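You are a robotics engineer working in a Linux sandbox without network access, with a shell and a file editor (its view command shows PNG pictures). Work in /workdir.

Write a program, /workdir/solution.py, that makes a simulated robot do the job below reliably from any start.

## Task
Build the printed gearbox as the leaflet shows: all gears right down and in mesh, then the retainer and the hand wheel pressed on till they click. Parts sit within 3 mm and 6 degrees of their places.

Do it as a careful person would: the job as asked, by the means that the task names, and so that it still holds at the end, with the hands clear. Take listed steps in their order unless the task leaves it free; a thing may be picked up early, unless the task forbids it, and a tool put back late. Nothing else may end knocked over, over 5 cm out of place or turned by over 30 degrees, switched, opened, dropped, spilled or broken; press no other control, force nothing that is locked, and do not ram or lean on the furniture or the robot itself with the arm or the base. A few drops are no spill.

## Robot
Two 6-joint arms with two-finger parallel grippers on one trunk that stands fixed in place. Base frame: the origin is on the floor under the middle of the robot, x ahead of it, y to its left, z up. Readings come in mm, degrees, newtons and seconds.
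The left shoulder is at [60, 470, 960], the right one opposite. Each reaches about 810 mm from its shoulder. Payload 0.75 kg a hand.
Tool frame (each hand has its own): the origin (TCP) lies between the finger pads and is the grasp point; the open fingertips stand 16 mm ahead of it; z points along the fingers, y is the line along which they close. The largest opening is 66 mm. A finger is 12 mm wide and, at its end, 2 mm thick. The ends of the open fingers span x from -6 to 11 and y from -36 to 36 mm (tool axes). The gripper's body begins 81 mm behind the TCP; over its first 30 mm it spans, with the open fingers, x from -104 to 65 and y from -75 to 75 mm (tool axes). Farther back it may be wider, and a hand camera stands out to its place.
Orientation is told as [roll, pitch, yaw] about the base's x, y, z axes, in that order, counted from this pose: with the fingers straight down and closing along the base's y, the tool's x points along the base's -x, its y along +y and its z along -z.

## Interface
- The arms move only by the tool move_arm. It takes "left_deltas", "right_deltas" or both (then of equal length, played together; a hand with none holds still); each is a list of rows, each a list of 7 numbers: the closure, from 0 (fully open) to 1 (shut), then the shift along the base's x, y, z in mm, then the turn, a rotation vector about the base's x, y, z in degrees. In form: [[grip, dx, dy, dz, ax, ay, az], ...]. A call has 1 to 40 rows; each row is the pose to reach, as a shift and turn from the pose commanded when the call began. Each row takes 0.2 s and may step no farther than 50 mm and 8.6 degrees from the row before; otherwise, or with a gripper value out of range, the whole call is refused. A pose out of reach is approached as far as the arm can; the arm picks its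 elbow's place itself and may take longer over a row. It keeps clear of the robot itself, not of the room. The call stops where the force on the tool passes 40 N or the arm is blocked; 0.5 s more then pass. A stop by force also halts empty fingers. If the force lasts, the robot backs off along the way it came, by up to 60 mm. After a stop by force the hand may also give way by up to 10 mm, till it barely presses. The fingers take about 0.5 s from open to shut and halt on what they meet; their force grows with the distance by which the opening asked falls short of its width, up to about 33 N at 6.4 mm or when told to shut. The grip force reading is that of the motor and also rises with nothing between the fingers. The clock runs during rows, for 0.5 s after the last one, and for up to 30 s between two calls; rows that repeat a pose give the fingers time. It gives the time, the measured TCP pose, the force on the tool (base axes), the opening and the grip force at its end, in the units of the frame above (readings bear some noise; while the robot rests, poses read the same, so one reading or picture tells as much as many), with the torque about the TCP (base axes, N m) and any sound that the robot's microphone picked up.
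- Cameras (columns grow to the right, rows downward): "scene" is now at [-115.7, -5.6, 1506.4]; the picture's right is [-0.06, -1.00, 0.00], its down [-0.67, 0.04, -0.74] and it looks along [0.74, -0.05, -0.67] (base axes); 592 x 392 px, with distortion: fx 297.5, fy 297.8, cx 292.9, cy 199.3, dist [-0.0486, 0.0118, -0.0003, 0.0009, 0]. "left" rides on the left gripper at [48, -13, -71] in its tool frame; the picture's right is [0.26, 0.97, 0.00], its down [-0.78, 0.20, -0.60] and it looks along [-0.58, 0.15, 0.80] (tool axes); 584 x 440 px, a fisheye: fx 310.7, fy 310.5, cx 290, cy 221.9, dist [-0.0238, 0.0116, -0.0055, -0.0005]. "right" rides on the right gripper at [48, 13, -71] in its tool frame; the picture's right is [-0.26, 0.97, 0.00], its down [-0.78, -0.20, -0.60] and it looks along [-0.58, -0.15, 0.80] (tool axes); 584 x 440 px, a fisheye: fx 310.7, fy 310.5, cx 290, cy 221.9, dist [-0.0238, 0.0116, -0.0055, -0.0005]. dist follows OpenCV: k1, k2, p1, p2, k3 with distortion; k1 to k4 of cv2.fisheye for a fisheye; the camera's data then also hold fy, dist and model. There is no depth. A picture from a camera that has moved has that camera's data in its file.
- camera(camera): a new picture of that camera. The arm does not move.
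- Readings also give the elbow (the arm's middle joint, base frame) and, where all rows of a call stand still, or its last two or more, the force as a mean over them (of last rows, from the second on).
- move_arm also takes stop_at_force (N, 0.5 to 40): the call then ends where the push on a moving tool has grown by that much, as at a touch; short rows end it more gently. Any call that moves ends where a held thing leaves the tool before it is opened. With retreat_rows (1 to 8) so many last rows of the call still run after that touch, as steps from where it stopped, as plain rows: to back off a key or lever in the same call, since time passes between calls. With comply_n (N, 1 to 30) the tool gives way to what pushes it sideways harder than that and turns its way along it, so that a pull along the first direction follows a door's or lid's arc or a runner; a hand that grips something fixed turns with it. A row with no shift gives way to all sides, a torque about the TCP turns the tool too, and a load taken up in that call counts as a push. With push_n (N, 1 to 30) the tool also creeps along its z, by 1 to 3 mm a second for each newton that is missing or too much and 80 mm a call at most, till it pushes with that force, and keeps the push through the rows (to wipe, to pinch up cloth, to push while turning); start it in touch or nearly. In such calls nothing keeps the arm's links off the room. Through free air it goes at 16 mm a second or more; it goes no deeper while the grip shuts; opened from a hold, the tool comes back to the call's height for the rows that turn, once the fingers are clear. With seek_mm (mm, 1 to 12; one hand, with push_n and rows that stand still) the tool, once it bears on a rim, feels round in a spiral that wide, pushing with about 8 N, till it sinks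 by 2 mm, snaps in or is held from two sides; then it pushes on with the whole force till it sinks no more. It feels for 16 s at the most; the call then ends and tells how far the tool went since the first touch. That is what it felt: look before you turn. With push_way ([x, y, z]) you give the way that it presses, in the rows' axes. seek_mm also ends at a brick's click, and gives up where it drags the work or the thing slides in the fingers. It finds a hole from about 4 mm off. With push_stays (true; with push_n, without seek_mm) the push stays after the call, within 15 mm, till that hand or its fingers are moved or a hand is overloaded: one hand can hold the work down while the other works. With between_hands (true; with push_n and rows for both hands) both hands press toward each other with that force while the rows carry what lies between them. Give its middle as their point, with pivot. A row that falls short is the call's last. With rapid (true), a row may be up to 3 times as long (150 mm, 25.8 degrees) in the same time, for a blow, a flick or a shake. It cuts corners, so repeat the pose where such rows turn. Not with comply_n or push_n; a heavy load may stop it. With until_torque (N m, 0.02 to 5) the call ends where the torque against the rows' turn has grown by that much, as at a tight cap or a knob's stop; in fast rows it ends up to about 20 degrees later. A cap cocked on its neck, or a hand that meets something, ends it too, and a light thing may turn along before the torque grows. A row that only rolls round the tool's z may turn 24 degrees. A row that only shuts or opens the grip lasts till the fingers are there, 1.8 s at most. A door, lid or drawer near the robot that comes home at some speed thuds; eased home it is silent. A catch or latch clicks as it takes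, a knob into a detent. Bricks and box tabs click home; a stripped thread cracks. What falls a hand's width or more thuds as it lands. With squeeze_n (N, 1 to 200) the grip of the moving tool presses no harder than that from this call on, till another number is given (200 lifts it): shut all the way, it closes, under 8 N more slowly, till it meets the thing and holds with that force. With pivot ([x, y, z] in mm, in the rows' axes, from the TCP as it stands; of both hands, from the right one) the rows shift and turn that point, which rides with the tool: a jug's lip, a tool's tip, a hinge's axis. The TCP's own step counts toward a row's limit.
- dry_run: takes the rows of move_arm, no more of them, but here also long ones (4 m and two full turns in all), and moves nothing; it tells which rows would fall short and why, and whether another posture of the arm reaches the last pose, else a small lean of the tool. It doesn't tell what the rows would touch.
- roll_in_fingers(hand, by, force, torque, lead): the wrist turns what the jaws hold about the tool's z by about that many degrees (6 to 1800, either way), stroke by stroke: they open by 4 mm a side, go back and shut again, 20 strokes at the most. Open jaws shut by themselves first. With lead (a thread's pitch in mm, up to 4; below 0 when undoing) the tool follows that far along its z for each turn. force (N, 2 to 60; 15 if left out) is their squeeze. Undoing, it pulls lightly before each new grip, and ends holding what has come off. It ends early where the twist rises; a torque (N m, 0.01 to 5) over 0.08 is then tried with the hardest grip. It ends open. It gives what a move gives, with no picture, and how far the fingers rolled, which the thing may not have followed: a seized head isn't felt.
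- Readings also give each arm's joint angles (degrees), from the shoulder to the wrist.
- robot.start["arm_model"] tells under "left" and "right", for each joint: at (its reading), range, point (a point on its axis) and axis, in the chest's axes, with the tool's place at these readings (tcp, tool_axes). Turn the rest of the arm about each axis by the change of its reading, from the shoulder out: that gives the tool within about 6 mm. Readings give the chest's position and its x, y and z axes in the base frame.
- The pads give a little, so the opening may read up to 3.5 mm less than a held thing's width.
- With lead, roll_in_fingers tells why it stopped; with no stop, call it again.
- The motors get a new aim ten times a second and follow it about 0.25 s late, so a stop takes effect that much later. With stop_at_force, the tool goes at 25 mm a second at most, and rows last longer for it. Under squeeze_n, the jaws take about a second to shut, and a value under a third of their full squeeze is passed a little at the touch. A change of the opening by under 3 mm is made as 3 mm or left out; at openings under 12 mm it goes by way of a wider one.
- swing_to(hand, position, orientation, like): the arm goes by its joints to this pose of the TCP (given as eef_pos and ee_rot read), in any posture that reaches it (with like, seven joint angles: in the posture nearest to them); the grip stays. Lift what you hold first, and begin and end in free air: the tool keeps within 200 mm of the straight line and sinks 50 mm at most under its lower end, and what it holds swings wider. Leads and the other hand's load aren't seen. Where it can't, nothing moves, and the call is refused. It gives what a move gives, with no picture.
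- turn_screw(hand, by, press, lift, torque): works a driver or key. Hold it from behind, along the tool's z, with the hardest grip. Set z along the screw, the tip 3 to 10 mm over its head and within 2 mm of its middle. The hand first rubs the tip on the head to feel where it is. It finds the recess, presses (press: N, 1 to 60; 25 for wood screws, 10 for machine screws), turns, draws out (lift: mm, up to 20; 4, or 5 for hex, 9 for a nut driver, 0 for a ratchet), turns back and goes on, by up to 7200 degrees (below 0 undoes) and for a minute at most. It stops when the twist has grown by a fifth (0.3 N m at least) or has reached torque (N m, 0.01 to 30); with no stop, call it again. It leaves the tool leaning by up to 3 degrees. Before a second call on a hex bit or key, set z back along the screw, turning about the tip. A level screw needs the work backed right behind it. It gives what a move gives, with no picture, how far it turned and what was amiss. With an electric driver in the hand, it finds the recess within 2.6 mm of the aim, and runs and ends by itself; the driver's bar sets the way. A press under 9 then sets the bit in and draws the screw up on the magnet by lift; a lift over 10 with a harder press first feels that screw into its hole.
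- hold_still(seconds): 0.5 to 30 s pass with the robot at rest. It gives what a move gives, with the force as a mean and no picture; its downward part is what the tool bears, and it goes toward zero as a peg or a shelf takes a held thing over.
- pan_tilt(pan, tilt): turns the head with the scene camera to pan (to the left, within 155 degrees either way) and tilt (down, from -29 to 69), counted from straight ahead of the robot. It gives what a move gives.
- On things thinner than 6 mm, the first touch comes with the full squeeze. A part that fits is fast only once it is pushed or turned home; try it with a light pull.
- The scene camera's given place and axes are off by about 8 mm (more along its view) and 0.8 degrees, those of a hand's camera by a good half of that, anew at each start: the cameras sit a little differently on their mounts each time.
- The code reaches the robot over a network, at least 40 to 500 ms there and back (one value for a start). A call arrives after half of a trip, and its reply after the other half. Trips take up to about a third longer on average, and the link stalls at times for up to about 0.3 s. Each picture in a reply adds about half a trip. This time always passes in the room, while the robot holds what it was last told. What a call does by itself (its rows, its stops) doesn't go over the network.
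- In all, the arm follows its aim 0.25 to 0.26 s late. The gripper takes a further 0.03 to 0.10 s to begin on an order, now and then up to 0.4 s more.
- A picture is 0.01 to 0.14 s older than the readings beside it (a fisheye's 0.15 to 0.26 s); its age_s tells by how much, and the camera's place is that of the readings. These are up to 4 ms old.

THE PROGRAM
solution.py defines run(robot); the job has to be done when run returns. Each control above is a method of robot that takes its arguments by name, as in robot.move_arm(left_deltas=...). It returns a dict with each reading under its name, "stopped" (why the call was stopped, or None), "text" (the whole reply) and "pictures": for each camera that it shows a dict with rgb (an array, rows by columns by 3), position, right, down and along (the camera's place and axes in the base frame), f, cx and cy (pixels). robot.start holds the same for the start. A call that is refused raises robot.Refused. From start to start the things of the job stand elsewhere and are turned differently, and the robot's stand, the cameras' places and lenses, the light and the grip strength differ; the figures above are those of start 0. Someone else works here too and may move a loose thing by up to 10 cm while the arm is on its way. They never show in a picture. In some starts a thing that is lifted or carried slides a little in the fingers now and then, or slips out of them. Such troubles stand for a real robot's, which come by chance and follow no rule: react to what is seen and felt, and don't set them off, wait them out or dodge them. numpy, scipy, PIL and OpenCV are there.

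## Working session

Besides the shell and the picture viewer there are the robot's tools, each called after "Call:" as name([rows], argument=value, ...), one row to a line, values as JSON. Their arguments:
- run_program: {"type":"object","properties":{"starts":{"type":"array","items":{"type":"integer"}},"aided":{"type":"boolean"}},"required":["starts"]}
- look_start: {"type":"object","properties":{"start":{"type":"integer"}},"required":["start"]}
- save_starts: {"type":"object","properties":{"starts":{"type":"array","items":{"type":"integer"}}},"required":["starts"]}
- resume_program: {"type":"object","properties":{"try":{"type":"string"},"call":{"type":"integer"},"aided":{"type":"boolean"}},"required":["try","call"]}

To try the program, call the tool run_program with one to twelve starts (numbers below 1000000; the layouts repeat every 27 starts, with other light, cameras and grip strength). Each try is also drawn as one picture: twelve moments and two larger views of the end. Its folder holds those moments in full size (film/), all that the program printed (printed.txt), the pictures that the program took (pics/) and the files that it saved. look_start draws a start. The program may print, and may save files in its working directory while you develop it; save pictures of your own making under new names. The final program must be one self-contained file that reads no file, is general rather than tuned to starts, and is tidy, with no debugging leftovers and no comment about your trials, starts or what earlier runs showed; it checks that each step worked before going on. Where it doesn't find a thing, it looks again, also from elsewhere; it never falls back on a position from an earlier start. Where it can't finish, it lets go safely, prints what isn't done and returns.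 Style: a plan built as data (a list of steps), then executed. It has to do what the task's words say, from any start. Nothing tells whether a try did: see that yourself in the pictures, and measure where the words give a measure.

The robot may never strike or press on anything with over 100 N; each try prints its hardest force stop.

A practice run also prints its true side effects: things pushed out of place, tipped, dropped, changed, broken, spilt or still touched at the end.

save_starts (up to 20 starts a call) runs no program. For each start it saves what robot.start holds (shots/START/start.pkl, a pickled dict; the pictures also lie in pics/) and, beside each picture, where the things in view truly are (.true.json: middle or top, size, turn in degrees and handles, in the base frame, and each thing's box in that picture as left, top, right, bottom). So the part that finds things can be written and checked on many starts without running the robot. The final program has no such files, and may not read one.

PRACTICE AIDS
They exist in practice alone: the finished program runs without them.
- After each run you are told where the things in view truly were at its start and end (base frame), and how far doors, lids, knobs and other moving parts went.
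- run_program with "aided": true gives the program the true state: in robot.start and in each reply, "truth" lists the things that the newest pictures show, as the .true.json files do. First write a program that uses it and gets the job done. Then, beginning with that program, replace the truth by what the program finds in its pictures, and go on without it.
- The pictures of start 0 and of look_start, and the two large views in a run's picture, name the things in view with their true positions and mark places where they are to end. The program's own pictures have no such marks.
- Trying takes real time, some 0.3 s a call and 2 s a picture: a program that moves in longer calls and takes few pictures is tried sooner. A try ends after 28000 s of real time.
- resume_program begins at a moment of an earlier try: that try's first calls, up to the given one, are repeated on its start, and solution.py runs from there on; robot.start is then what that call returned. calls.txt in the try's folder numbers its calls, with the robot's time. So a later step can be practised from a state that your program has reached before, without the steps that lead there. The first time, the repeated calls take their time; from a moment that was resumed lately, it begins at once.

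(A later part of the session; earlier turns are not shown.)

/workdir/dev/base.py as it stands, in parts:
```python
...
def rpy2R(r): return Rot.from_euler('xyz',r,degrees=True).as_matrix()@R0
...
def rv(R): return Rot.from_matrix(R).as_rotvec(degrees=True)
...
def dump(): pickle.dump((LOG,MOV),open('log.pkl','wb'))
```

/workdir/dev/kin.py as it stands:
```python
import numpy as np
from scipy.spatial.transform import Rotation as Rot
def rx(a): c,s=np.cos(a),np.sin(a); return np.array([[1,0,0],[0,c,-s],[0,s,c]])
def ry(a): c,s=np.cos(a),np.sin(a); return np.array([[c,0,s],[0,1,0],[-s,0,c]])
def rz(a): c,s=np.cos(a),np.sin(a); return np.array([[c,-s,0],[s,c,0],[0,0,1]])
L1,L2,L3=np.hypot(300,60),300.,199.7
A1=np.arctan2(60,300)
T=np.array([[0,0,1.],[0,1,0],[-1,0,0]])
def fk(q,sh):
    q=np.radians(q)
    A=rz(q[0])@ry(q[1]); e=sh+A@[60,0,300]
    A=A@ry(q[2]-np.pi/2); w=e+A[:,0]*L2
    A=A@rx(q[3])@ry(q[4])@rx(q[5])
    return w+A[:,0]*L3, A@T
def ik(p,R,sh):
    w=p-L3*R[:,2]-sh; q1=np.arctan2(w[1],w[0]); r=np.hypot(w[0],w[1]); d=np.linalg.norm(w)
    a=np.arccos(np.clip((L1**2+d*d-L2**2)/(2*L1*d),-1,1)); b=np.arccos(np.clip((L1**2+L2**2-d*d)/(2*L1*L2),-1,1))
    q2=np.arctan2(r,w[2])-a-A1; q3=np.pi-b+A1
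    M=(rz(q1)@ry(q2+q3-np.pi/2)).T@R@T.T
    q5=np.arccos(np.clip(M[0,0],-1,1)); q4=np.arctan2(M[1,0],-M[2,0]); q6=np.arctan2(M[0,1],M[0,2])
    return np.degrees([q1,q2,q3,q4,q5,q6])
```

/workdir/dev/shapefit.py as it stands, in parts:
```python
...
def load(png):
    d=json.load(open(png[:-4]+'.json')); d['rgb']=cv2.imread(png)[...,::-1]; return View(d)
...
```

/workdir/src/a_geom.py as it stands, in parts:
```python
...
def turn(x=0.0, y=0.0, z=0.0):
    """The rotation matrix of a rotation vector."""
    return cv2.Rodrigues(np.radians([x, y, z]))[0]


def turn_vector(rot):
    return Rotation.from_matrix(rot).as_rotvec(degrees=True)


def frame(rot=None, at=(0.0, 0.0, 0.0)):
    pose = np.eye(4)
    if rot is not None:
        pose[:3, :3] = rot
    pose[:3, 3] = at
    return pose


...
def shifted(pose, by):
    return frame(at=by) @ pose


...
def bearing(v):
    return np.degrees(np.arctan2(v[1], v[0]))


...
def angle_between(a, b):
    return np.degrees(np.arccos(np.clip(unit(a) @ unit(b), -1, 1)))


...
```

View /workdir/v/a.png

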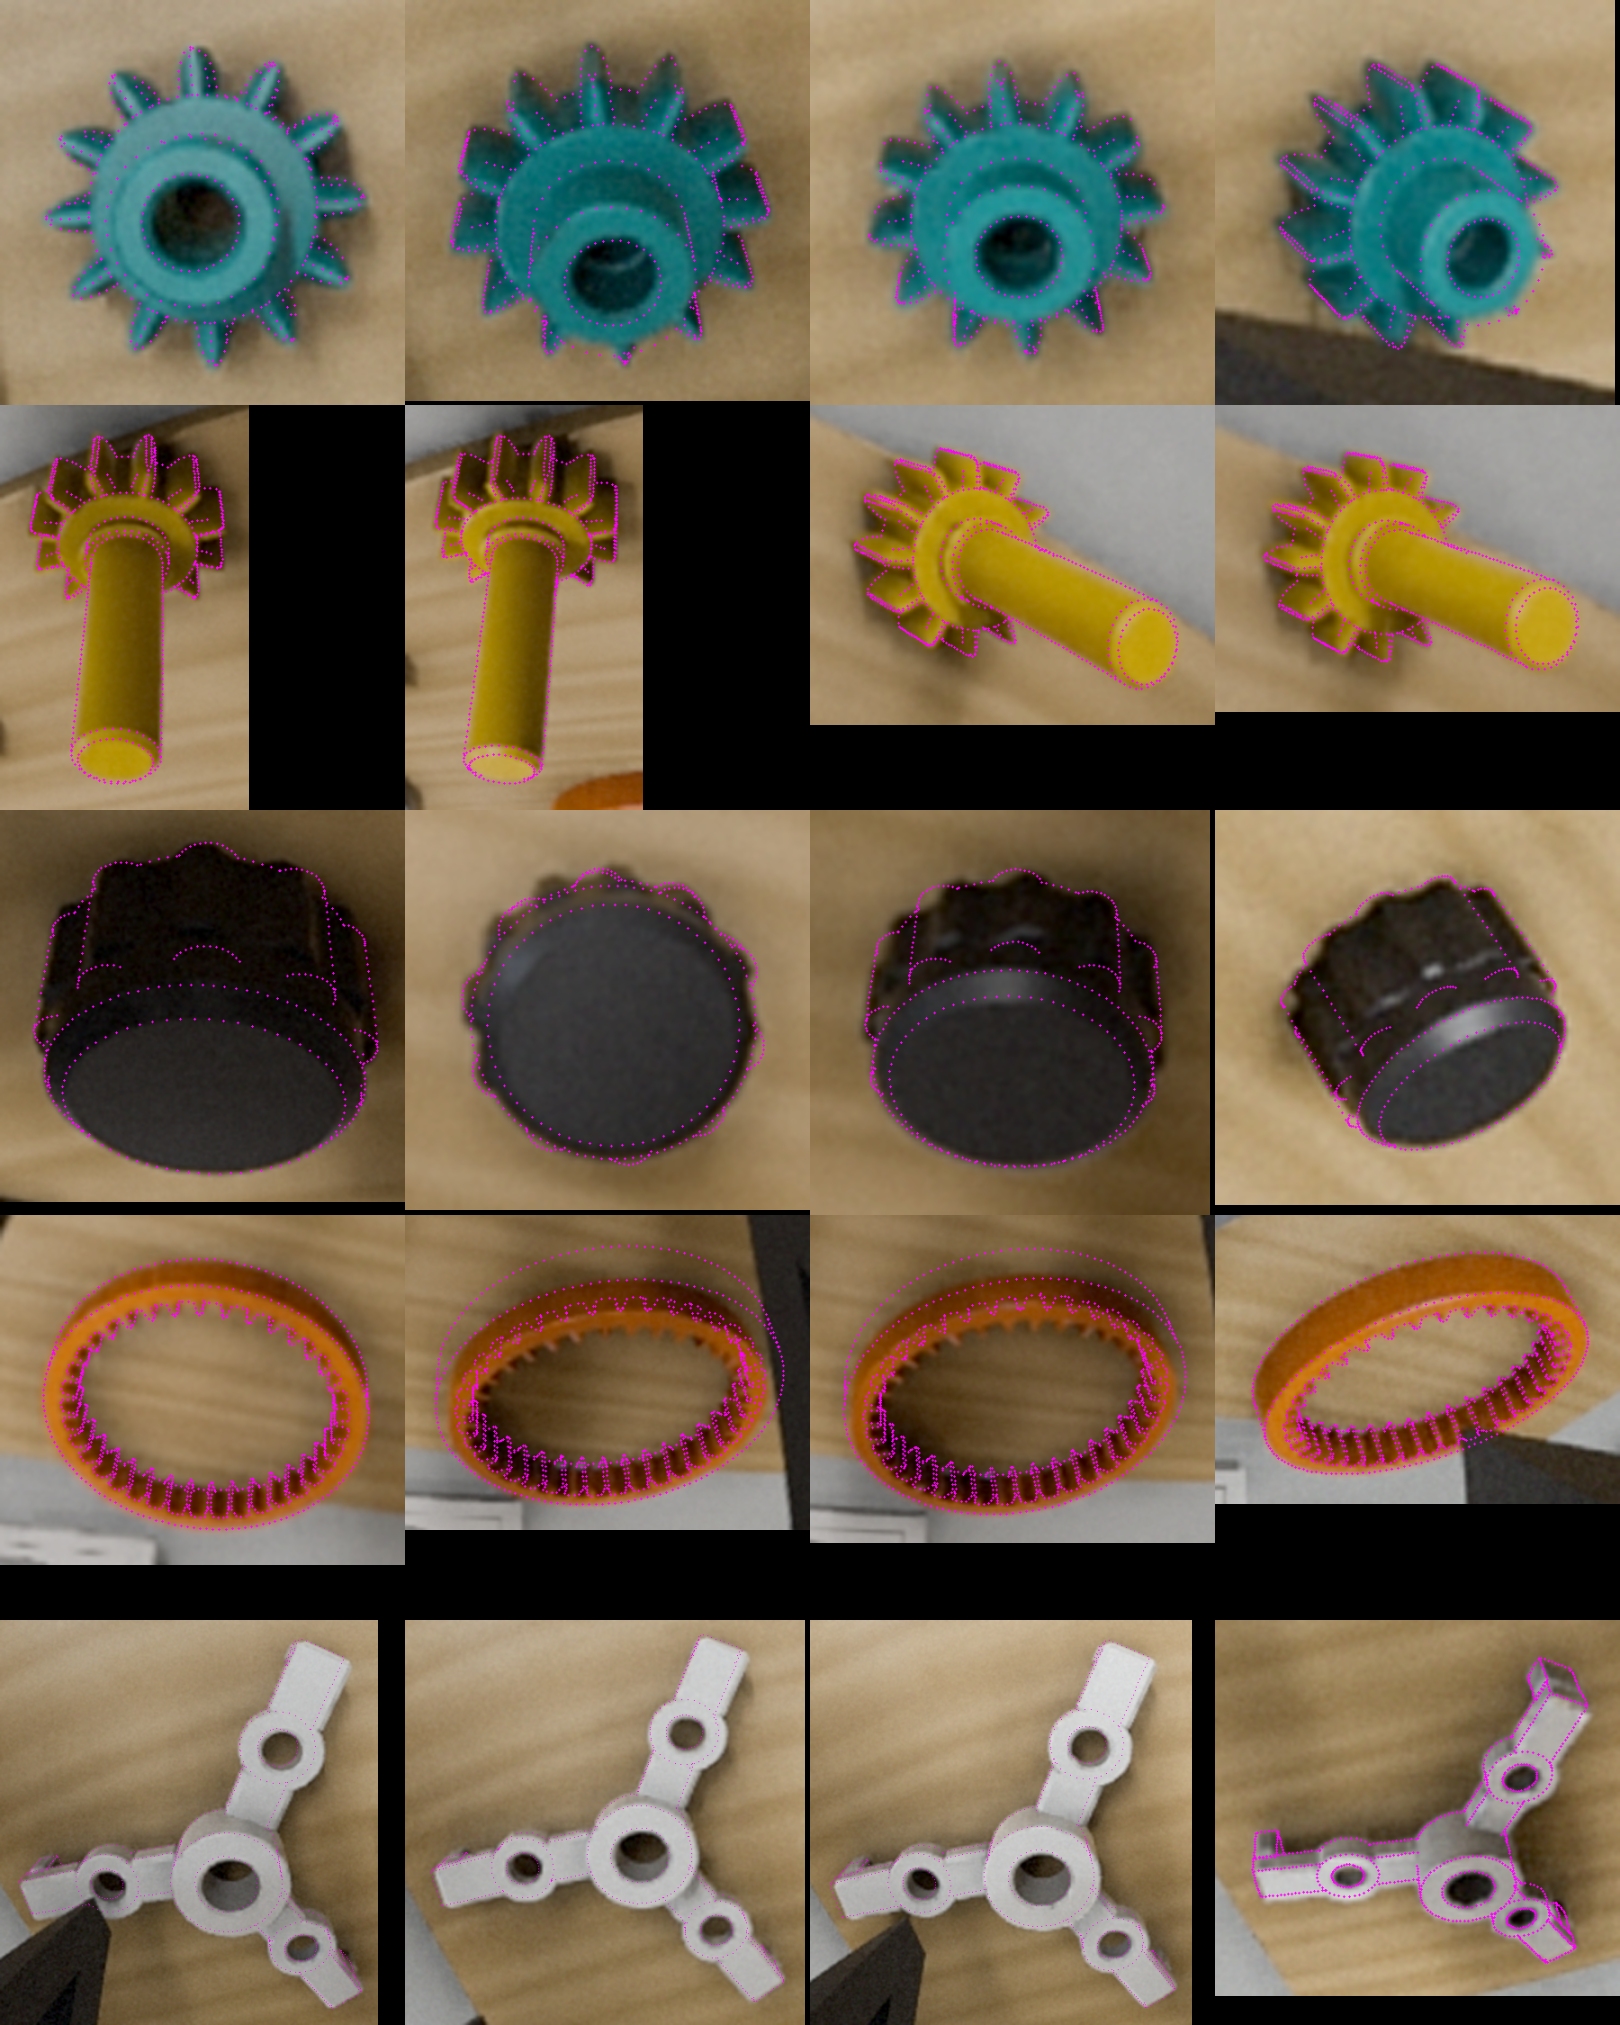

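```bash
cd /workdir; python3 - <<'EOF'
import sys,pickle; sys.path.insert(0,'/workdir/dev')
import kin; from base import *
from scipy.optimize import least_squares
np.set_printoptions(suppress=True,linewidth=200,precision=3)
LOG,MOV=pickle.load(open('runs/005_start0/log.pkl','rb'))
D=[(s,o) for t,s,p,R,o in MOV if t=='']+[(l[1],l[3]) for l in pickle.load(open('runs/004_start0/log.pkl','rb'))]
for i in range(27):
    st=pickle.load(open(f'shots/{i}/start.pkl','rb')); D+=[('left',st),('right',st)]
def res(x):
    r=[]
    for s,o in D:
        q=np.array(o[s+'_joint angles'])[[0,1,3,4,5,6]]*([-1,1,1,-1,1,-1] if s=='left' else 1)
        q=np.radians(q); A=kin.rz(q[0])@kin.ry(q[1]); e=np.array([x[0],x[1]*(1 if s=='left' else -1),x[2]])+A@[x[3],0,x[4]]
        A=A@kin.ry(q[2]-np.pi/2); w=e+A[:,0]*x[5]; A=A@kin.rx(q[3])@kin.ry(q[4])@kin.rx(q[5]); R=A@kin.T
        r+=[*(w+R@x[6:9]-o[s+'_eef_pos']),*rv(R@rpy2R(o[s+'_ee_rot']).T)*5]
    return np.array(r)
o=least_squares(res,[60,470,960,60,300,300,0,0,199.7]); print(o.x,res(o.x).reshape(-1,6).std(0),res(o.x).reshape(-1,6).mean(0))
EOF
cat > src/e_arm.py <<'EOF'
# ---------------------------------------------------------------- arms

UPPER_ARM, FOREARM, HAND = np.array([59.6, 0.0, 300.0]), 300.0, 199.7
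FLANGE = np.array([[0, 0, 1.0], [0, 1, 0], [-1, 0, 0]])
FINGERS_DOWN = np.diag([-1.0, 1, -1])
JOINT_LOW = np.array([-170, -60, 22, -168, -100, -168.0])
JOINT_HIGH = np.array([170, 68, 160, 168, 120, 168.0])
SLACK = np.array([0.25, 1.6, 0.8, 0.6, 0.5, 0.5])  # how far an aim swings back before its joint follows
WIDEST = 66.0


def chain(q, shoulder):
    """The tool's pose at these joint angles, with each joint's axis and place."""
    links = [(2, q[0], 0), (1, q[1], UPPER_ARM), (1, q[2] - 90, [FOREARM, 0, 0]), (0, q[3], 0), (1, q[4], 0), (0, q[5], [HAND, 0, 0])]
    rot, at, axes, places = np.eye(3), shoulder, [], []
    for axis, angle, link in links:
        axes.append(rot[:, axis]), places.append(at)
        rot = rot @ turn(*np.eye(3)[axis] * angle)
        at = at + rot @ (np.zeros(3) + link)
    return frame(rot @ FLANGE, at), np.array(axes), np.array(places)


def joints_for(pose, shoulder):
    """Joint angles that reach a tool pose, with the elbow up and the wrist bent down."""
    wrist = pose[:3, 3] - HAND * pose[:3, 2] - shoulder
    upper, far = np.linalg.norm(UPPER_ARM), np.linalg.norm(wrist)
    crank = np.degrees(np.arctan2(UPPER_ARM[0], UPPER_ARM[2]))
    rise, bend = np.degrees(np.arccos(np.clip([(upper**2 + far**2 - FOREARM**2) / (2 * upper * far), (upper**2 + FOREARM**2 - far**2) / (2 * upper * FOREARM)], -1, 1)))
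    q = [bearing(wrist), angle_between(wrist, UP) - rise - crank, 180 - bend + crank]
    m = (turn(z=q[0]) @ turn(y=q[1] + q[2] - 90)).T @ pose[:3, :3] @ FLANGE.T
    return np.r_[q, np.degrees([np.arctan2(m[1, 0], -m[2, 0]), np.arccos(np.clip(m[0, 0], -1, 1)), np.arctan2(m[0, 1], m[0, 2])])]


def jacobian(q, shoulder, point=None):
    """Shift of a point on the tool, and its turn, for one degree of each joint."""
    pose, axes, places = chain(q, shoulder)
    return np.c_[np.radians(np.cross(axes, (pose[:3, 3] if point is None else point) - places)), axes].T


def difference(to, start):
    return np.r_[to[:3, 3] - start[:3, 3], turn_vector(to[:3, :3] @ start[:3, :3].T)]


def leaning(heading, lean):
    """The tool's axes with the fingers leaning from straight down toward the heading."""
    return turn(z=heading) @ turn(y=-lean) @ FINGERS_DOWN


class Motors:
    """One arm as its motors read it. Aims lead the joints by as much as friction holds them back."""

    def __init__(self, robot, side):
        self.robot, self.side = robot, side
        self.shoulder = np.array(robot.start["chest position"]) + robot.start["arm_model"][side]["point"][1]
        self.signs = np.array([-1, 1, 1, -1, 1, -1]) if side == "left" else np.ones(6)
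        self.read(robot.start)
        self.aim, self.slack, self.lead = self.q.copy(), SLACK.copy(), np.zeros(6)
        self.grip = 1 - self.opening / WIDEST

    def read(self, reply):
        self.reply = reply
        self.opening = reply[f"{self.side}_opening"]
        self.force = np.array(reply[f"{self.side}_wrist_force"], float)
        q = np.delete(reply[f"{self.side}_joint angles"], 2) * self.signs
        rot = Rotation.from_euler("xyz", reply[f"{self.side}_ee_rot"], degrees=True).as_matrix() @ FINGERS_DOWN
        miss = difference(frame(rot, reply[f"{self.side}_eef_pos"]), chain(q, self.shoulder)[0])
        weight = np.array([0.3, 0.3, 0.3, 0.7, 0.7, 0.7])
        rows = jacobian(q, self.shoulder) * weight[:, None]
        self.q = q + np.linalg.solve(rows.T @ rows + np.eye(6), rows.T @ (miss * weight))

    def send(self, aims, grip=None, **options):
        """One call of move_arm through these joint aims."""
        self.grip = self.grip if grip is None else grip
        start = chain(self.aim, self.shoulder)[0]
        rows = [[float(v) for v in (self.grip, *difference(chain(a, self.shoulder)[0], start))] for a in aims]
        self.read(self.robot.move_arm(**{f"{self.side}_deltas": rows}, **options))
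        self.aim = np.array(aims[-1])
        return self.reply

    def follow(self, path, speed=30.0, free=True):
        """Moves through a list of joint angles, at this many mm a row."""
        before, aim_before = self.q, self.aim
        aims, last, lag = [], self.q, self.aim - self.q
        for goal in path:
            step = goal - last
            gap = difference(chain(goal, self.shoulder)[0], chain(last, self.shoulder)[0])
            count = int(max(np.linalg.norm(gap[:3]) / speed, np.abs(step).max() / 7, np.linalg.norm(gap[3:]) / 5.5)) + 1
            lag = np.where(np.abs(step) > 0.1 * SLACK**0.5 * 0.3, self.lead + np.sign(step) * self.slack / 2, lag)
            aims += [last + step * (k + 1) / count + lag for k in range(count)]
            last = goal
        aims = self._paced(aims)
        for k in range(0, len(aims), 38):
            if self.send(aims[k : k + 38])["stopped"]:
                return False
        if free:
            self._learn(step if len(path) > 1 else self.q - before, aim_before - before, len(aims) <= 2)
        return True

    def _paced(self, aims):
        """Splits each step that is too long for one row."""
        paced = [self.aim]
        for aim in aims:
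            last = paced[-1]
            gap = difference(chain(aim, self.shoulder)[0], chain(last, self.shoulder)[0])
            count = int(max(np.linalg.norm(gap[:3]) / 46, np.linalg.norm(gap[3:]) / 8)) + 1
            paced += [last + (aim - last) * (k + 1) / count for k in range(count)]
        return paced[1:]

    def _learn(self, moved, lag_before, short):
        """Joints that have just moved lag by the edge of their slack; those at rest lie within it."""
        lag, way = self.aim - self.q, np.sign(moved) * (np.abs(moved) > 0.08 * SLACK**0.5 + 0.03)
        turned_back = short & (way * (lag_before - self.lead) < -0.4 * self.slack)
        self.slack = np.where(turned_back, np.clip((self.slack + np.abs(lag - lag_before)) / 2, 0.4 * SLACK, 2 * SLACK), self.slack)
        self.lead = np.where(way != 0, lag - way * self.slack / 2, np.clip(self.lead, lag - self.slack / 2, lag + self.slack / 2))
EOF
cat > dev/x1.py <<'EOF'
import pickle
LOG=[]
def run(robot):
    T={t['name']:np.array(t['centre']) for t in robot.start['truth'] if 'centre' in t}
    planets=[np.array(t['centre']) for t in robot.start['truth'] if t['name']=='planet gear']
    np.set_printoptions(suppress=True,linewidth=200,precision=2)
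    rng=np.random.default_rng(0)
    def settle(m,q,n=3,tol=0.4):
        errs=[]
        for i in range(n):
            m.follow([q]); e=difference(chain(m.q,m.shoulder)[0],chain(q,m.shoulder)[0]); errs.append(e[:3].round(1))
            if np.linalg.norm(e[:3])<tol: break
        print(m.side,'q',q.round(0),'errs',*errs,'dq',m.q-q,'slack',m.slack)
    def pic(m,tag):
        o=robot.camera(camera=m.side); LOG.append((tag,m.side,o['pictures'][m.side],m.q.copy(),m.aim.copy(),m.reply,m.shoulder))
    def viewpose(m,X,d,dh,lean,up=18):
        sg=1 if m.side=='right' else -1
        R=leaning(bearing(X-m.shoulder)+dh,lean)
        u=np.array([-.58,-.15*sg,.8])*np.cos(np.radians(up))-np.array([-.78,-.2*sg,-.6])*np.sin(np.radians(up))
        P=frame(R,X-R@(np.array([48,13*sg,-70])+d*u)); q=joints_for(P,m.shoulder)
        ok=(q>JOINT_LOW).all() and (q<JOINT_HIGH).all() and q[4]>12
        return q if ok else None,P
    for side in ('right','left'):
        m=Motors(robot,side); sg=1 if side=='right' else -1
        home=joints_for(frame(leaning(30*sg,20),[430,-280*sg,990]),m.shoulder)
        m.follow([home]); pic(m,'home')
        B=T['gearbox base']; n=0
        while n<12:
            q,P=viewpose(m,B,rng.uniform(140,300),rng.uniform(-60,60),rng.uniform(0,50),rng.uniform(12,28))
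            if q is None or P[2,3]<850 or P[0,3]>640: continue
            settle(m,q,2); pic(m,'base'); n+=1
        q,P=viewpose(m,B,130,0,38,25); settle(m,q); pic(m,'step')
        for k in range(12):
            P2=shifted(P,rng.uniform(-3,3,3)+[0,0,5]); settle(m,joints_for(P2,m.shoulder),4); pic(m,'step')
        for name,X in ([('planet',planets[1]),('retainer',T['three-armed retainer'])] if side=='right' else [('sun',T['sun gear']),('wheel',T['hand wheel']),('ring',T['ring gear'])]):
            m.follow([joints_for(frame(leaning(bearing(X-m.shoulder),15),[X[0]-50,X[1]-30*sg,880]),m.shoulder)])
            n=0
            for k in range(5000):
                q,P=viewpose(m,X,rng.uniform(100,150)+(20 if name in('ring','retainer') else 0),rng.uniform(-50,50),[-15,10,30,45][n]+rng.uniform(-10,10),rng.uniform(10,30))
                if q is None or P[2,3]<(850 if name=='sun' else 815): continue
                up=joints_for(shifted(P,[0,0,25]),m.shoulder)
                m.follow([up]); settle(m,q,2); pic(m,name); m.follow([up]); n+=1
                if n==4: break
        m.follow([home]); m.send([m.aim]*4,1); pic(m,'shut'); m.send([m.aim]*4,0)
    pickle.dump(LOG,open('log.pkl','wb'))
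EOF
```

```text
[ 59.904 470.067 959.952  59.681 300.057 299.951  -0.085  -0.029 199.781] [0.263 0.26  0.297 0.266 0.267 0.321] [ 0.     0.005 -0.     0.025  0.167 -0.03 ]
```

```bash
cd /workdir; cat src/a_geom.py src/e_arm.py dev/x1.py > solution.py
```

```text
(no output)
```

Call:
run_program(starts=[3,20], aided=true)

```text
start 3: the program crashed; ended at 0 s after 1 calls; force stops 0; side effects: none; picture: runs/006_start3/film.png
truly, at the start (base frame, mm): sun gear middle [437.0, 183.0, 779.0], turned 179.0 degrees; planet gear middle [405.0, -97.0, 752.0], turned 91.0 degrees; planet gear middle [472.0, -205.0, 762.0], turned -73.0 degrees; planet gear middle [628.0, -115.0, 762.0], turned -56.0 degrees; ring gear middle [606.0, 140.0, 757.0], turned -78.0 degrees; three-armed retainer middle [600.0, -206.0, 763.0], turned -70.0 degrees; hand wheel middle [503.0, 115.0, 759.0], turned 8.0 degrees; gearbox base middle [555.0, -10.0, 771.0], turned -90.0 degrees; gearbox kit board middle [550.0, -10.0, 745.0], turned -90.0 degrees; folded teal t-shirt middle [522.0, -450.0, 792.0], turned -90.0 degrees; teal t-shirt middle [565.0, 474.0, 779.0], its own corners (two of the hem, then the upper outer ends) [[560.0, 393.0, 746.0], [542.0, 469.0, 745.0], [663.0, 490.0, 745.0], [492.0, 413.0, 747.0]], the middle of its top edge [618.0, 564.0, 745.0], 17% lying open; folded teal t-shirt middle [533.0, -451.0, 771.0], turned -89.0 degrees; washing tub middle [575.0, 465.0, 770.0], turned 0.0 degrees; folded teal t-shirt middle [525.0, -447.0, 750.0], turned -91.0 degrees
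truly, at the end (base frame, mm): sun gear middle [437.0, 183.0, 779.0], turned 179.0 degrees; planet gear middle [405.0, -97.0, 752.0], turned 91.0 degrees; planet gear middle [472.0, -205.0, 762.0], turned -73.0 degrees; planet gear middle [628.0, -115.0, 762.0], turned -56.0 degrees; ring gear middle [606.0, 140.0, 757.0], turned -78.0 degrees; three-armed retainer middle [600.0, -206.0, 763.0], turned -70.0 degrees; hand wheel middle [503.0, 115.0, 759.0], turned 8.0 degrees; gearbox base middle [555.0, -10.0, 771.0], turned -90.0 degrees; gearbox kit board middle [550.0, -10.0, 745.0], turned -90.0 degrees; folded teal t-shirt middle [522.0, -450.0, 792.0], turned -90.0 degrees; teal t-shirt middle [565.0, 474.0, 779.0], its own corners (two of the hem, then the upper outer ends) [[560.0, 393.0, 746.0], [542.0, 469.0, 745.0], [663.0, 490.0, 745.0], [492.0, 413.0, 747.0]], the middle of its top edge [618.0, 564.0, 745.0], 17% lying open; folded teal t-shirt middle [533.0, -451.0, 771.0], turned -89.0 degrees; washing tub middle [575.0, 465.0, 770.0], turned 0.0 degrees; folded teal t-shirt middle [525.0, -447.0, 750.0], turned -91.0 degrees
Traceback (most recent call last):
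  File "solution.py", line 222, in run
    m.follow([home]); pic(m,'home')
    ~~~~~~~~^^^^^^^^
  File "solution.py", line 175, in follow
    if self.send(aims[k : k + 38])["stopped"]:
       ~~~~~~~~~^^^^^^^^^^^^^^^^^^
  File "solution.py", line 158, in send
    self.read(self.robot.move_arm(**{f"{self.side}_deltas": rows}, **options))
              ~~~~~~~~~~~~~~~~~~~^^^^^^^^^^^^^^^^^^^^^^^^^^^^^^^^^^^^^^^^^^^^
Refused: -0.0015151515151514694 is not a number from 0 to 1

start 20: the program crashed; ended at 0 s after 1 calls; force stops 0; side effects: none; picture: runs/006_start20/film.png
truly, at the start (base frame, mm): sun gear middle [455.0, 131.0, 779.0], turned 135.0 degrees; planet gear middle [475.0, -175.0, 762.0], turned -90.0 degrees; planet gear middle [472.0, -255.0, 762.0], turned -73.0 degrees; planet gear middle [628.0, -165.0, 762.0], turned -56.0 degrees; ring gear middle [580.0, 85.0, 757.0], turned -178.0 degrees; three-armed retainer middle [600.0, -257.0, 763.0], turned -70.0 degrees; hand wheel middle [478.0, 58.0, 759.0], turned -90.0 degrees; gearbox base middle [555.0, -60.0, 771.0], turned -90.0 degrees; gearbox kit board middle [550.0, -60.0, 745.0], turned -90.0 degrees; teal t-shirt middle [565.0, 423.0, 779.0], its own corners (two of the hem, then the upper outer ends) [[561.0, 343.0, 746.0], [542.0, 419.0, 745.0], [664.0, 440.0, 745.0], [492.0, 363.0, 747.0]], the middle of its top edge [618.0, 514.0, 745.0], 17% lying open
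truly, at the end (base frame, mm): sun gear middle [455.0, 131.0, 779.0], turned 135.0 degrees; planet gear middle [475.0, -175.0, 762.0], turned -90.0 degrees; planet gear middle [472.0, -255.0, 762.0], turned -73.0 degrees; planet gear middle [628.0, -165.0, 762.0], turned -56.0 degrees; ring gear middle [580.0, 85.0, 757.0], turned -178.0 degrees; three-armed retainer middle [600.0, -257.0, 763.0], turned -70.0 degrees; hand wheel middle [478.0, 58.0, 759.0], turned -90.0 degrees; gearbox base middle [555.0, -60.0, 771.0], turned -90.0 degrees; gearbox kit board middle [550.0, -60.0, 745.0], turned -90.0 degrees; teal t-shirt middle [565.0, 423.0, 779.0], its own corners (two of the hem, then the upper outer ends) [[561.0, 343.0, 746.0], [542.0, 419.0, 745.0], [664.0, 440.0, 745.0], [492.0, 363.0, 747.0]], the middle of its top edge [618.0, 514.0, 745.0], 17% lying open
Traceback (most recent call last):
  File "solution.py", line 222, in run
    m.follow([home]); pic(m,'home')
    ~~~~~~~~^^^^^^^^
  File "solution.py", line 175, in follow
    if self.send(aims[k : k + 38])["stopped"]:
       ~~~~~~~~~^^^^^^^^^^^^^^^^^^
  File "solution.py", line 158, in send
    self.read(self.robot.move_arm(**{f"{self.side}_deltas": rows}, **options))
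              ~~~~~~~~~~~~~~~~~~~^^^^^^^^^^^^^^^^^^^^^^^^^^^^^^^^^^^^^^^^^^^^
Refused: -0.0015151515151514694 is not a number from 0 to 1
```

```bash
cd /workdir; sed -i 's|self.grip = 1 - self.opening / WIDEST|self.grip = float(np.clip(1 - self.opening / WIDEST, 0, 1))|' src/e_arm.py; cat src/a_geom.py src/e_arm.py dev/x1.py > solution.py
```

```text
(no output)
```

Call:
run_program(starts=[3,20], aided=true)

```text
start 3: the program ran to its end; ended at 292 s after 274 calls; force stops 0; side effects: none; picture: runs/007_start3/film.png
truly, at the start (base frame, mm): sun gear middle [437.0, 183.0, 779.0], turned 179.0 degrees; planet gear middle [405.0, -97.0, 752.0], turned 91.0 degrees; planet gear middle [472.0, -205.0, 762.0], turned -73.0 degrees; planet gear middle [628.0, -115.0, 762.0], turned -56.0 degrees; ring gear middle [606.0, 140.0, 757.0], turned -78.0 degrees; three-armed retainer middle [600.0, -206.0, 763.0], turned -70.0 degrees; hand wheel middle [503.0, 115.0, 759.0], turned 8.0 degrees; gearbox base middle [555.0, -10.0, 771.0], turned -90.0 degrees; gearbox kit board middle [550.0, -10.0, 745.0], turned -90.0 degrees; folded teal t-shirt middle [522.0, -450.0, 792.0], turned -90.0 degrees; teal t-shirt middle [565.0, 474.0, 779.0], its own corners (two of the hem, then the upper outer ends) [[560.0, 393.0, 746.0], [542.0, 469.0, 745.0], [663.0, 490.0, 745.0], [492.0, 413.0, 747.0]], the middle of its top edge [618.0, 564.0, 745.0], 17% lying open; folded teal t-shirt middle [533.0, -451.0, 771.0], turned -89.0 degrees; washing tub middle [575.0, 465.0, 770.0], turned 0.0 degrees; folded teal t-shirt middle [525.0, -447.0, 750.0], turned -91.0 degrees
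truly, at the end (base frame, mm): sun gear middle [437.0, 183.0, 779.0], turned 179.0 degrees; planet gear middle [405.0, -97.0, 752.0], turned 91.0 degrees; planet gear middle [472.0, -205.0, 762.0], turned -73.0 degrees; planet gear middle [628.0, -115.0, 762.0], turned -56.0 degrees; ring gear middle [606.0, 140.0, 757.0], turned -78.0 degrees; three-armed retainer middle [600.0, -206.0, 763.0], turned -70.0 degrees; hand wheel middle [503.0, 115.0, 759.0], turned 8.0 degrees; folded teal t-shirt middle [522.0, -450.0, 792.0], turned -90.0 degrees; folded teal t-shirt middle [533.0, -451.0, 771.0], turned -89.0 degrees; folded teal t-shirt middle [525.0, -447.0, 750.0], turned -91.0 degrees; teal t-shirt middle [565.0, 474.0, 779.0], its own corners (two of the hem, then the upper outer ends) [[560.0, 393.0, 746.0], [542.0, 469.0, 745.0], [663.0, 490.0, 745.0], [492.0, 413.0, 747.0]], the middle of its top edge [618.0, 564.0, 745.0], 17% lying open; washing tub middle [575.0, 465.0, 770.0], turned 0.0 degrees; gearbox base middle [555.0, -10.0, 771.0], turned -90.0 degrees; gearbox kit board middle [550.0, -10.0, 745.0], turned -90.0 degrees
 1.6 -1.1  4.3] [-0.2  0.3 -1.7] dq [-0.02  0.02  0.35  0.17 -0.49 -0.38] slack [0.21 2.04 0.32 0.24 0.24 0.2 ]
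left q [-43.  51.  59.  -1.  31.   1.] errs [-2.3  1.4 -4.5] [ 0.4  0.1 -0.8] [-0.7 -0.1 -0.1] [ 1.7  1.9 -0.2] dq [ 0.09 -0.    0.05  0.82 -0.06 -0.69] slack [0.14 2.   0.62 0.41 0.36 0.34]
left q [-43.  50.  62.  -1.  29.   1.] errs [-1.1 -2.1  0.7] [-0.5 -1.   0.6] [0.4 0.6 0.1] [-0.6  0.7 -0.4] dq [ 0.13 -0.06  0.07 -0.79  0.27  0.94] slack [0.14 2.01 0.7  0.39 0.42 0.47]
left q [-44.  51.  61.  -0.  30.   1.] errs [ 1.3  2.4 -1. ] [ 0.  -1.7  0.8] [-0.6 -0.9  0.8] [0.7 0.1 0.4] dq [ 0.02  0.02 -0.06  0.2  -0.07 -0.55] slack [0.28 1.97 0.63 0.24 0.34 0.27]
left q [-43.  50.  62.  -1.  30.   1.] errs [ 2.4  0.5 -0.3] [-0.5 -0.5  0.5] [ 0.3 -0.3  0.9] [-0.5 -0.8 -0.4] dq [-0.08  0.16 -0.33 -0.03  0.37  0.3 ] slack [0.25 2.11 0.79 0.32 0.41 0.24]
left q [-43.  51.  60.  -1.  31.   1.] errs [-1.3  1.1 -1.1] [ 0.1  0.6 -1. ] [-2.8  3.4 -0.8] [-0.4 -1.2  0.2] dq [-0.03 -0.03  0.14 -0.48 -0.41  0.54] slack [0.25 1.96 0.72 0.24 0.27 0.27]
left q [-43.  51.  60.  -1.  31.   1.] errs [ 0.4 -0.4  1.2] [ 0.4  0.5 -1.9] [ 0.8  0.2 -0.8] [0.4 0.3 0.9] dq [-0.02 -0.07 -0.02  0.37  0.04 -0.3 ] slack [0.25 2.06 0.85 0.24 0.42 0.2 ]
left q [-39.  41.  68.   2.  77.  21.] errs [ 0.   0.2 -0. ] dq [-0.07 -0.08  0.15  0.24 -0.15  0.14] slack [0.25 2.06 0.78 0.36 0.35 0.2 ]
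left q [-39.  27.  93.  10.  54. -54.] errs [-0.9  1.4 -1. ] [-0.1  0.1 -1.7] dq [-0.02  0.2   0.02  0.07 -0.11 -0.09] slack [0.15 1.97 0.65 0.24 0.37 0.2 ]
left q [-31.  22. 103. -19.  39.  49.] errs [-1.2  0.9  0.1] [ 1.6 -0.6 -1. ] dq [-0.04  0.34 -0.39  0.3  -0.   -0.21] slack [0.23 1.92 0.46 0.24 0.39 0.2 ]
left q [ -43.   13.  130.  109.   12. -122.] errs [-0.5 -0.3 -1.2] [-1.2  0.5  1.1] dq [-0.09 -0.35  0.19 -1.2  -0.01  1.68] slack [0.23 1.52 0.46 0.6  0.35 0.84]
left q [-38.  67.  23.  -2.  96. -17.] errs [-0.1 -2.2 -1.4] [ 0.1 -1.1 -3.9] dq [-0.06  1.28 -1.81 -0.06  0.7  -0.42] slack [0.2  2.15 1.36 0.45 0.7  0.48]
left q [-38.  55.  45.   0.  79. -29.] errs [-0.5 -0.2  1. ] [-0.1 -1.9  2.7] dq [-0.08  0.19 -0.9  -0.23  0.7   0.05] slack [0.2  2.06 1.15 0.34 0.65 0.38]
left q [-39.  40.  79.   4.  41. -10.] errs [-1.5  1.8 -0.6] [ 0.5 -2.   0.9] dq [-0.    0.17 -0.51 -0.57  0.25  0.41] slack [0.2  2.12 0.9  0.29 0.52 0.42]
left q [ -51.   32.  109.   96.   30. -125.] errs [-0.8  2.9 -2.5] [ 1.6 -2.8  3.8] dq [ 0.04 -0.23 -0.59 -0.97 -0.34  0.96] slack [0.15 1.82 0.6  0.48 0.27 0.48]

start 20: the program ran to its end; ended at 417 s after 296 calls; force stops 0; side effects: none; picture: runs/007_start20/film.png
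truly, at the start (base frame, mm): sun gear middle [455.0, 131.0, 779.0], turned 135.0 degrees; planet gear middle [475.0, -175.0, 762.0], turned -90.0 degrees; planet gear middle [472.0, -255.0, 762.0], turned -73.0 degrees; planet gear middle [628.0, -165.0, 762.0], turned -56.0 degrees; ring gear middle [580.0, 85.0, 757.0], turned -178.0 degrees; three-armed retainer middle [600.0, -257.0, 763.0], turned -70.0 degrees; hand wheel middle [478.0, 58.0, 759.0], turned -90.0 degrees; gearbox base middle [555.0, -60.0, 771.0], turned -90.0 degrees; gearbox kit board middle [550.0, -60.0, 745.0], turned -90.0 degrees; teal t-shirt middle [565.0, 423.0, 779.0], its own corners (two of the hem, then the upper outer ends) [[561.0, 343.0, 746.0], [542.0, 419.0, 745.0], [664.0, 440.0, 745.0], [492.0, 363.0, 747.0]], the middle of its top edge [618.0, 514.0, 745.0], 17% lying open
truly, at the end (base frame, mm): sun gear middle [455.0, 131.0, 779.0], turned 134.0 degrees; planet gear middle [475.0, -175.0, 762.0], turned -90.0 degrees; planet gear middle [540.0, -197.0, 762.0], turned -79.0 degrees; planet gear middle [628.0, -165.0, 762.0], turned -56.0 degrees; ring gear middle [580.0, 85.0, 757.0], turned -178.0 degrees; three-armed retainer middle [600.0, -257.0, 763.0], turned -70.0 degrees; hand wheel middle [478.0, 58.0, 759.0], turned -90.0 degrees; teal t-shirt middle [565.0, 423.0, 779.0], its own corners (two of the hem, then the upper outer ends) [[561.0, 343.0, 746.0], [542.0, 419.0, 745.0], [664.0, 440.0, 745.0], [492.0, 363.0, 747.0]], the middle of its top edge [618.0, 514.0, 745.0], 17% lying open; washing tub middle [575.0, 415.0, 770.0], turned 0.0 degrees; folded teal t-shirt middle [522.0, -500.0, 792.0], turned -90.0 degrees; folded teal t-shirt middle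 [533.0, -501.0, 771.0], turned -89.0 degrees; folded teal t-shirt middle [524.0, -498.0, 750.0], turned -91.0 degrees; gearbox base middle [555.0, -60.0, 771.0], turned -90.0 degrees; gearbox kit board middle [550.0, -60.0, 745.0], turned -90.0 degrees
-1.8] [ 0.1  2.3 -2.8] [ 0.3 -0.5 -1. ] dq [ 0.02  0.18 -0.09 -0.15 -0.22  0.5 ] slack [0.18 1.59 0.32 0.24 0.56 0.25]
left q [-46.  61.  40.  -1.  41.   1.] errs [-0.3 -0.6  1.4] [ 0.3 -0.3  2.2] [-0.8 -0.4 -1.9] [ 0.3  0.2 -1.7] dq [ 0.02  0.21 -0.12  0.08 -0.02 -0.18] slack [0.18 1.59 0.6  0.24 0.87 0.2 ]
left q [-46.  61.  40.  -1.  40.   1.] errs [ 3.  -0.2  3.6] [-0.8  0.4  0.1] [-1.   0.1 -0.4] [-0.9  0.2 -2.6] dq [-0.    0.09  0.23 -0.22 -0.12  0.22] slack [0.18 1.59 0.67 0.24 0.78 0.2 ]
left q [-46.  61.  40.  -0.  41.   1.] errs [0.3 0.2 0.9] [ 1.2 -3.2 14.3] [-0.2  0.1  6.8] [0.5 0.4 3.8] dq [ 0.04 -0.21 -0.35  0.07  0.61 -0.22] slack [0.18 1.05 0.42 0.3  0.3  0.2 ]
left q [-46.  60.  42.  -0.  40.   1.] errs [ 0.5  0.6 -3.3] [-2.2 -0.8 -6.7] [-1.9 -1.7  0.5] [0.1 0.2 0.5] dq [-0.02 -0.25  0.48  0.19 -0.45 -0.19] slack [0.1  1.05 0.63 0.24 0.43 0.2 ]
left q [-46.  61.  41.  -1.  40.   1.] errs [ 0.8 -0.2  7.7] [0.3 0.1 2.5] [ 0.4  0.  -0.4] [ 0.7  0.3 -0.1] dq [ 0.03  0.15 -0.3   0.17  0.2  -0.41] slack [0.1  1.05 0.58 0.26 0.22 0.22]
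left q [-46.  61.  40.  -1.  41.   1.] errs [ 0.4  1.6 -3.1] [ 0.4 -0.8  3.1] [-0.8 -1.1  0.3] [-0.5  0.6 -1.8] dq [-0.05 -0.    0.29  0.29 -0.13  0.12] slack [0.1  1.05 0.58 0.24 0.2  0.22]
left q [-43.  50.  51.   4.  85.  32.] errs [-1.5 -1.2  2.6] [-0.3  0.5 -1.3] dq [ 0.05  0.09  0.08 -0.09 -0.    0.13] slack [0.1  1.05 0.64 0.24 0.39 0.22]
left q [-42.  32.  84.   7.  52. -30.] errs [0.9 0.5 5.6] [-0.9  0.1 -1.3] dq [-0.02  0.04  0.19 -0.11 -0.12 -0.08] slack [0.1  1.41 0.4  0.24 0.23 0.26]
left q [-33.  26. 100. -30.  34.  58.] errs [-0.1 -0.   1.1] [-0.4  0.  -0.9] dq [ 0.07  0.13 -0.03 -0.3   0.17  0.42] slack [0.1  1.59 0.4  0.24 0.23 0.26]
left q [-46.  23. 108.  42.  21. -60.] errs [-2.  -0.3 -1.9] [0.2 0.1 0.4] dq [-0.02 -0.06  0.1   0.68 -0.08 -0.69] slack [0.1  1.51 0.63 0.24 0.6  0.26]
left q [-45.  67.  23.  -0.  95.  -1.] errs [-1.2 -0.1 -2.3] [-0.7  2.9 -7.6] dq [ 0.12  0.48  0.55  0.09 -0.18  0.03] slack [0.1  1.74 1.6  0.26 1.   0.37]
left q [-46.  46.  67.   4.  56. -19.] errs [-2.3  1.6 -4.1] [ 0.1 -1.9  2.2] dq [-0.17  0.15 -0.74  0.13  0.65 -0.4 ] slack [0.1  2.37 1.23 0.26 0.67 0.37]
left q [-52.  35.  90.  41.  32. -67.] errs [-1.1  1.7 -4.6] [ 1.6 -2.3  4.4] dq [-0.07 -0.03 -0.87 -0.57  0.7   0.56] slack [0.14 2.02 0.79 0.29 0.35 0.28]
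left q [-27.  43.  89. -75.  47. 117.] errs [0.7 1.4 0.7] [-1.1  0.3 -1.7] dq [-0.05  0.07  0.1   0.22 -0.06 -0.35] slack [0.14 2.02 0.54 0.24 0.38 0.2 ]
```

```bash
cd /workdir; ls; ls src dev runs; wc -l src/* dev/*.py
```

```text
dev
pics
runs
shots
solution.py
src
start0
v
dev:
base.py
cam.py
items.pkl
kin.py
lib.py
mont.py
shapefit.py
shapes.py
t1.py
t2.py
t3.py
x1.py
zoom.py

runs:
002_start1
004_start0
005_start0
006_start20
006_start3
007_start20
007_start3

src:
a_geom.py
b_shape.py
c_view.py
e_arm.py
   82 src/a_geom.py
  112 src/b_shape.py
  150 src/c_view.py
  114 src/e_arm.py
   36 dev/base.py
   17 dev/cam.py
   21 dev/kin.py
  344 dev/lib.py
   15 dev/mont.py
   32 dev/shapefit.py
   38 dev/shapes.py
   12 dev/t1.py
    8 dev/t2.py
   17 dev/t3.py
   45 dev/x1.py
   14 dev/zoom.py
 1057 total
```

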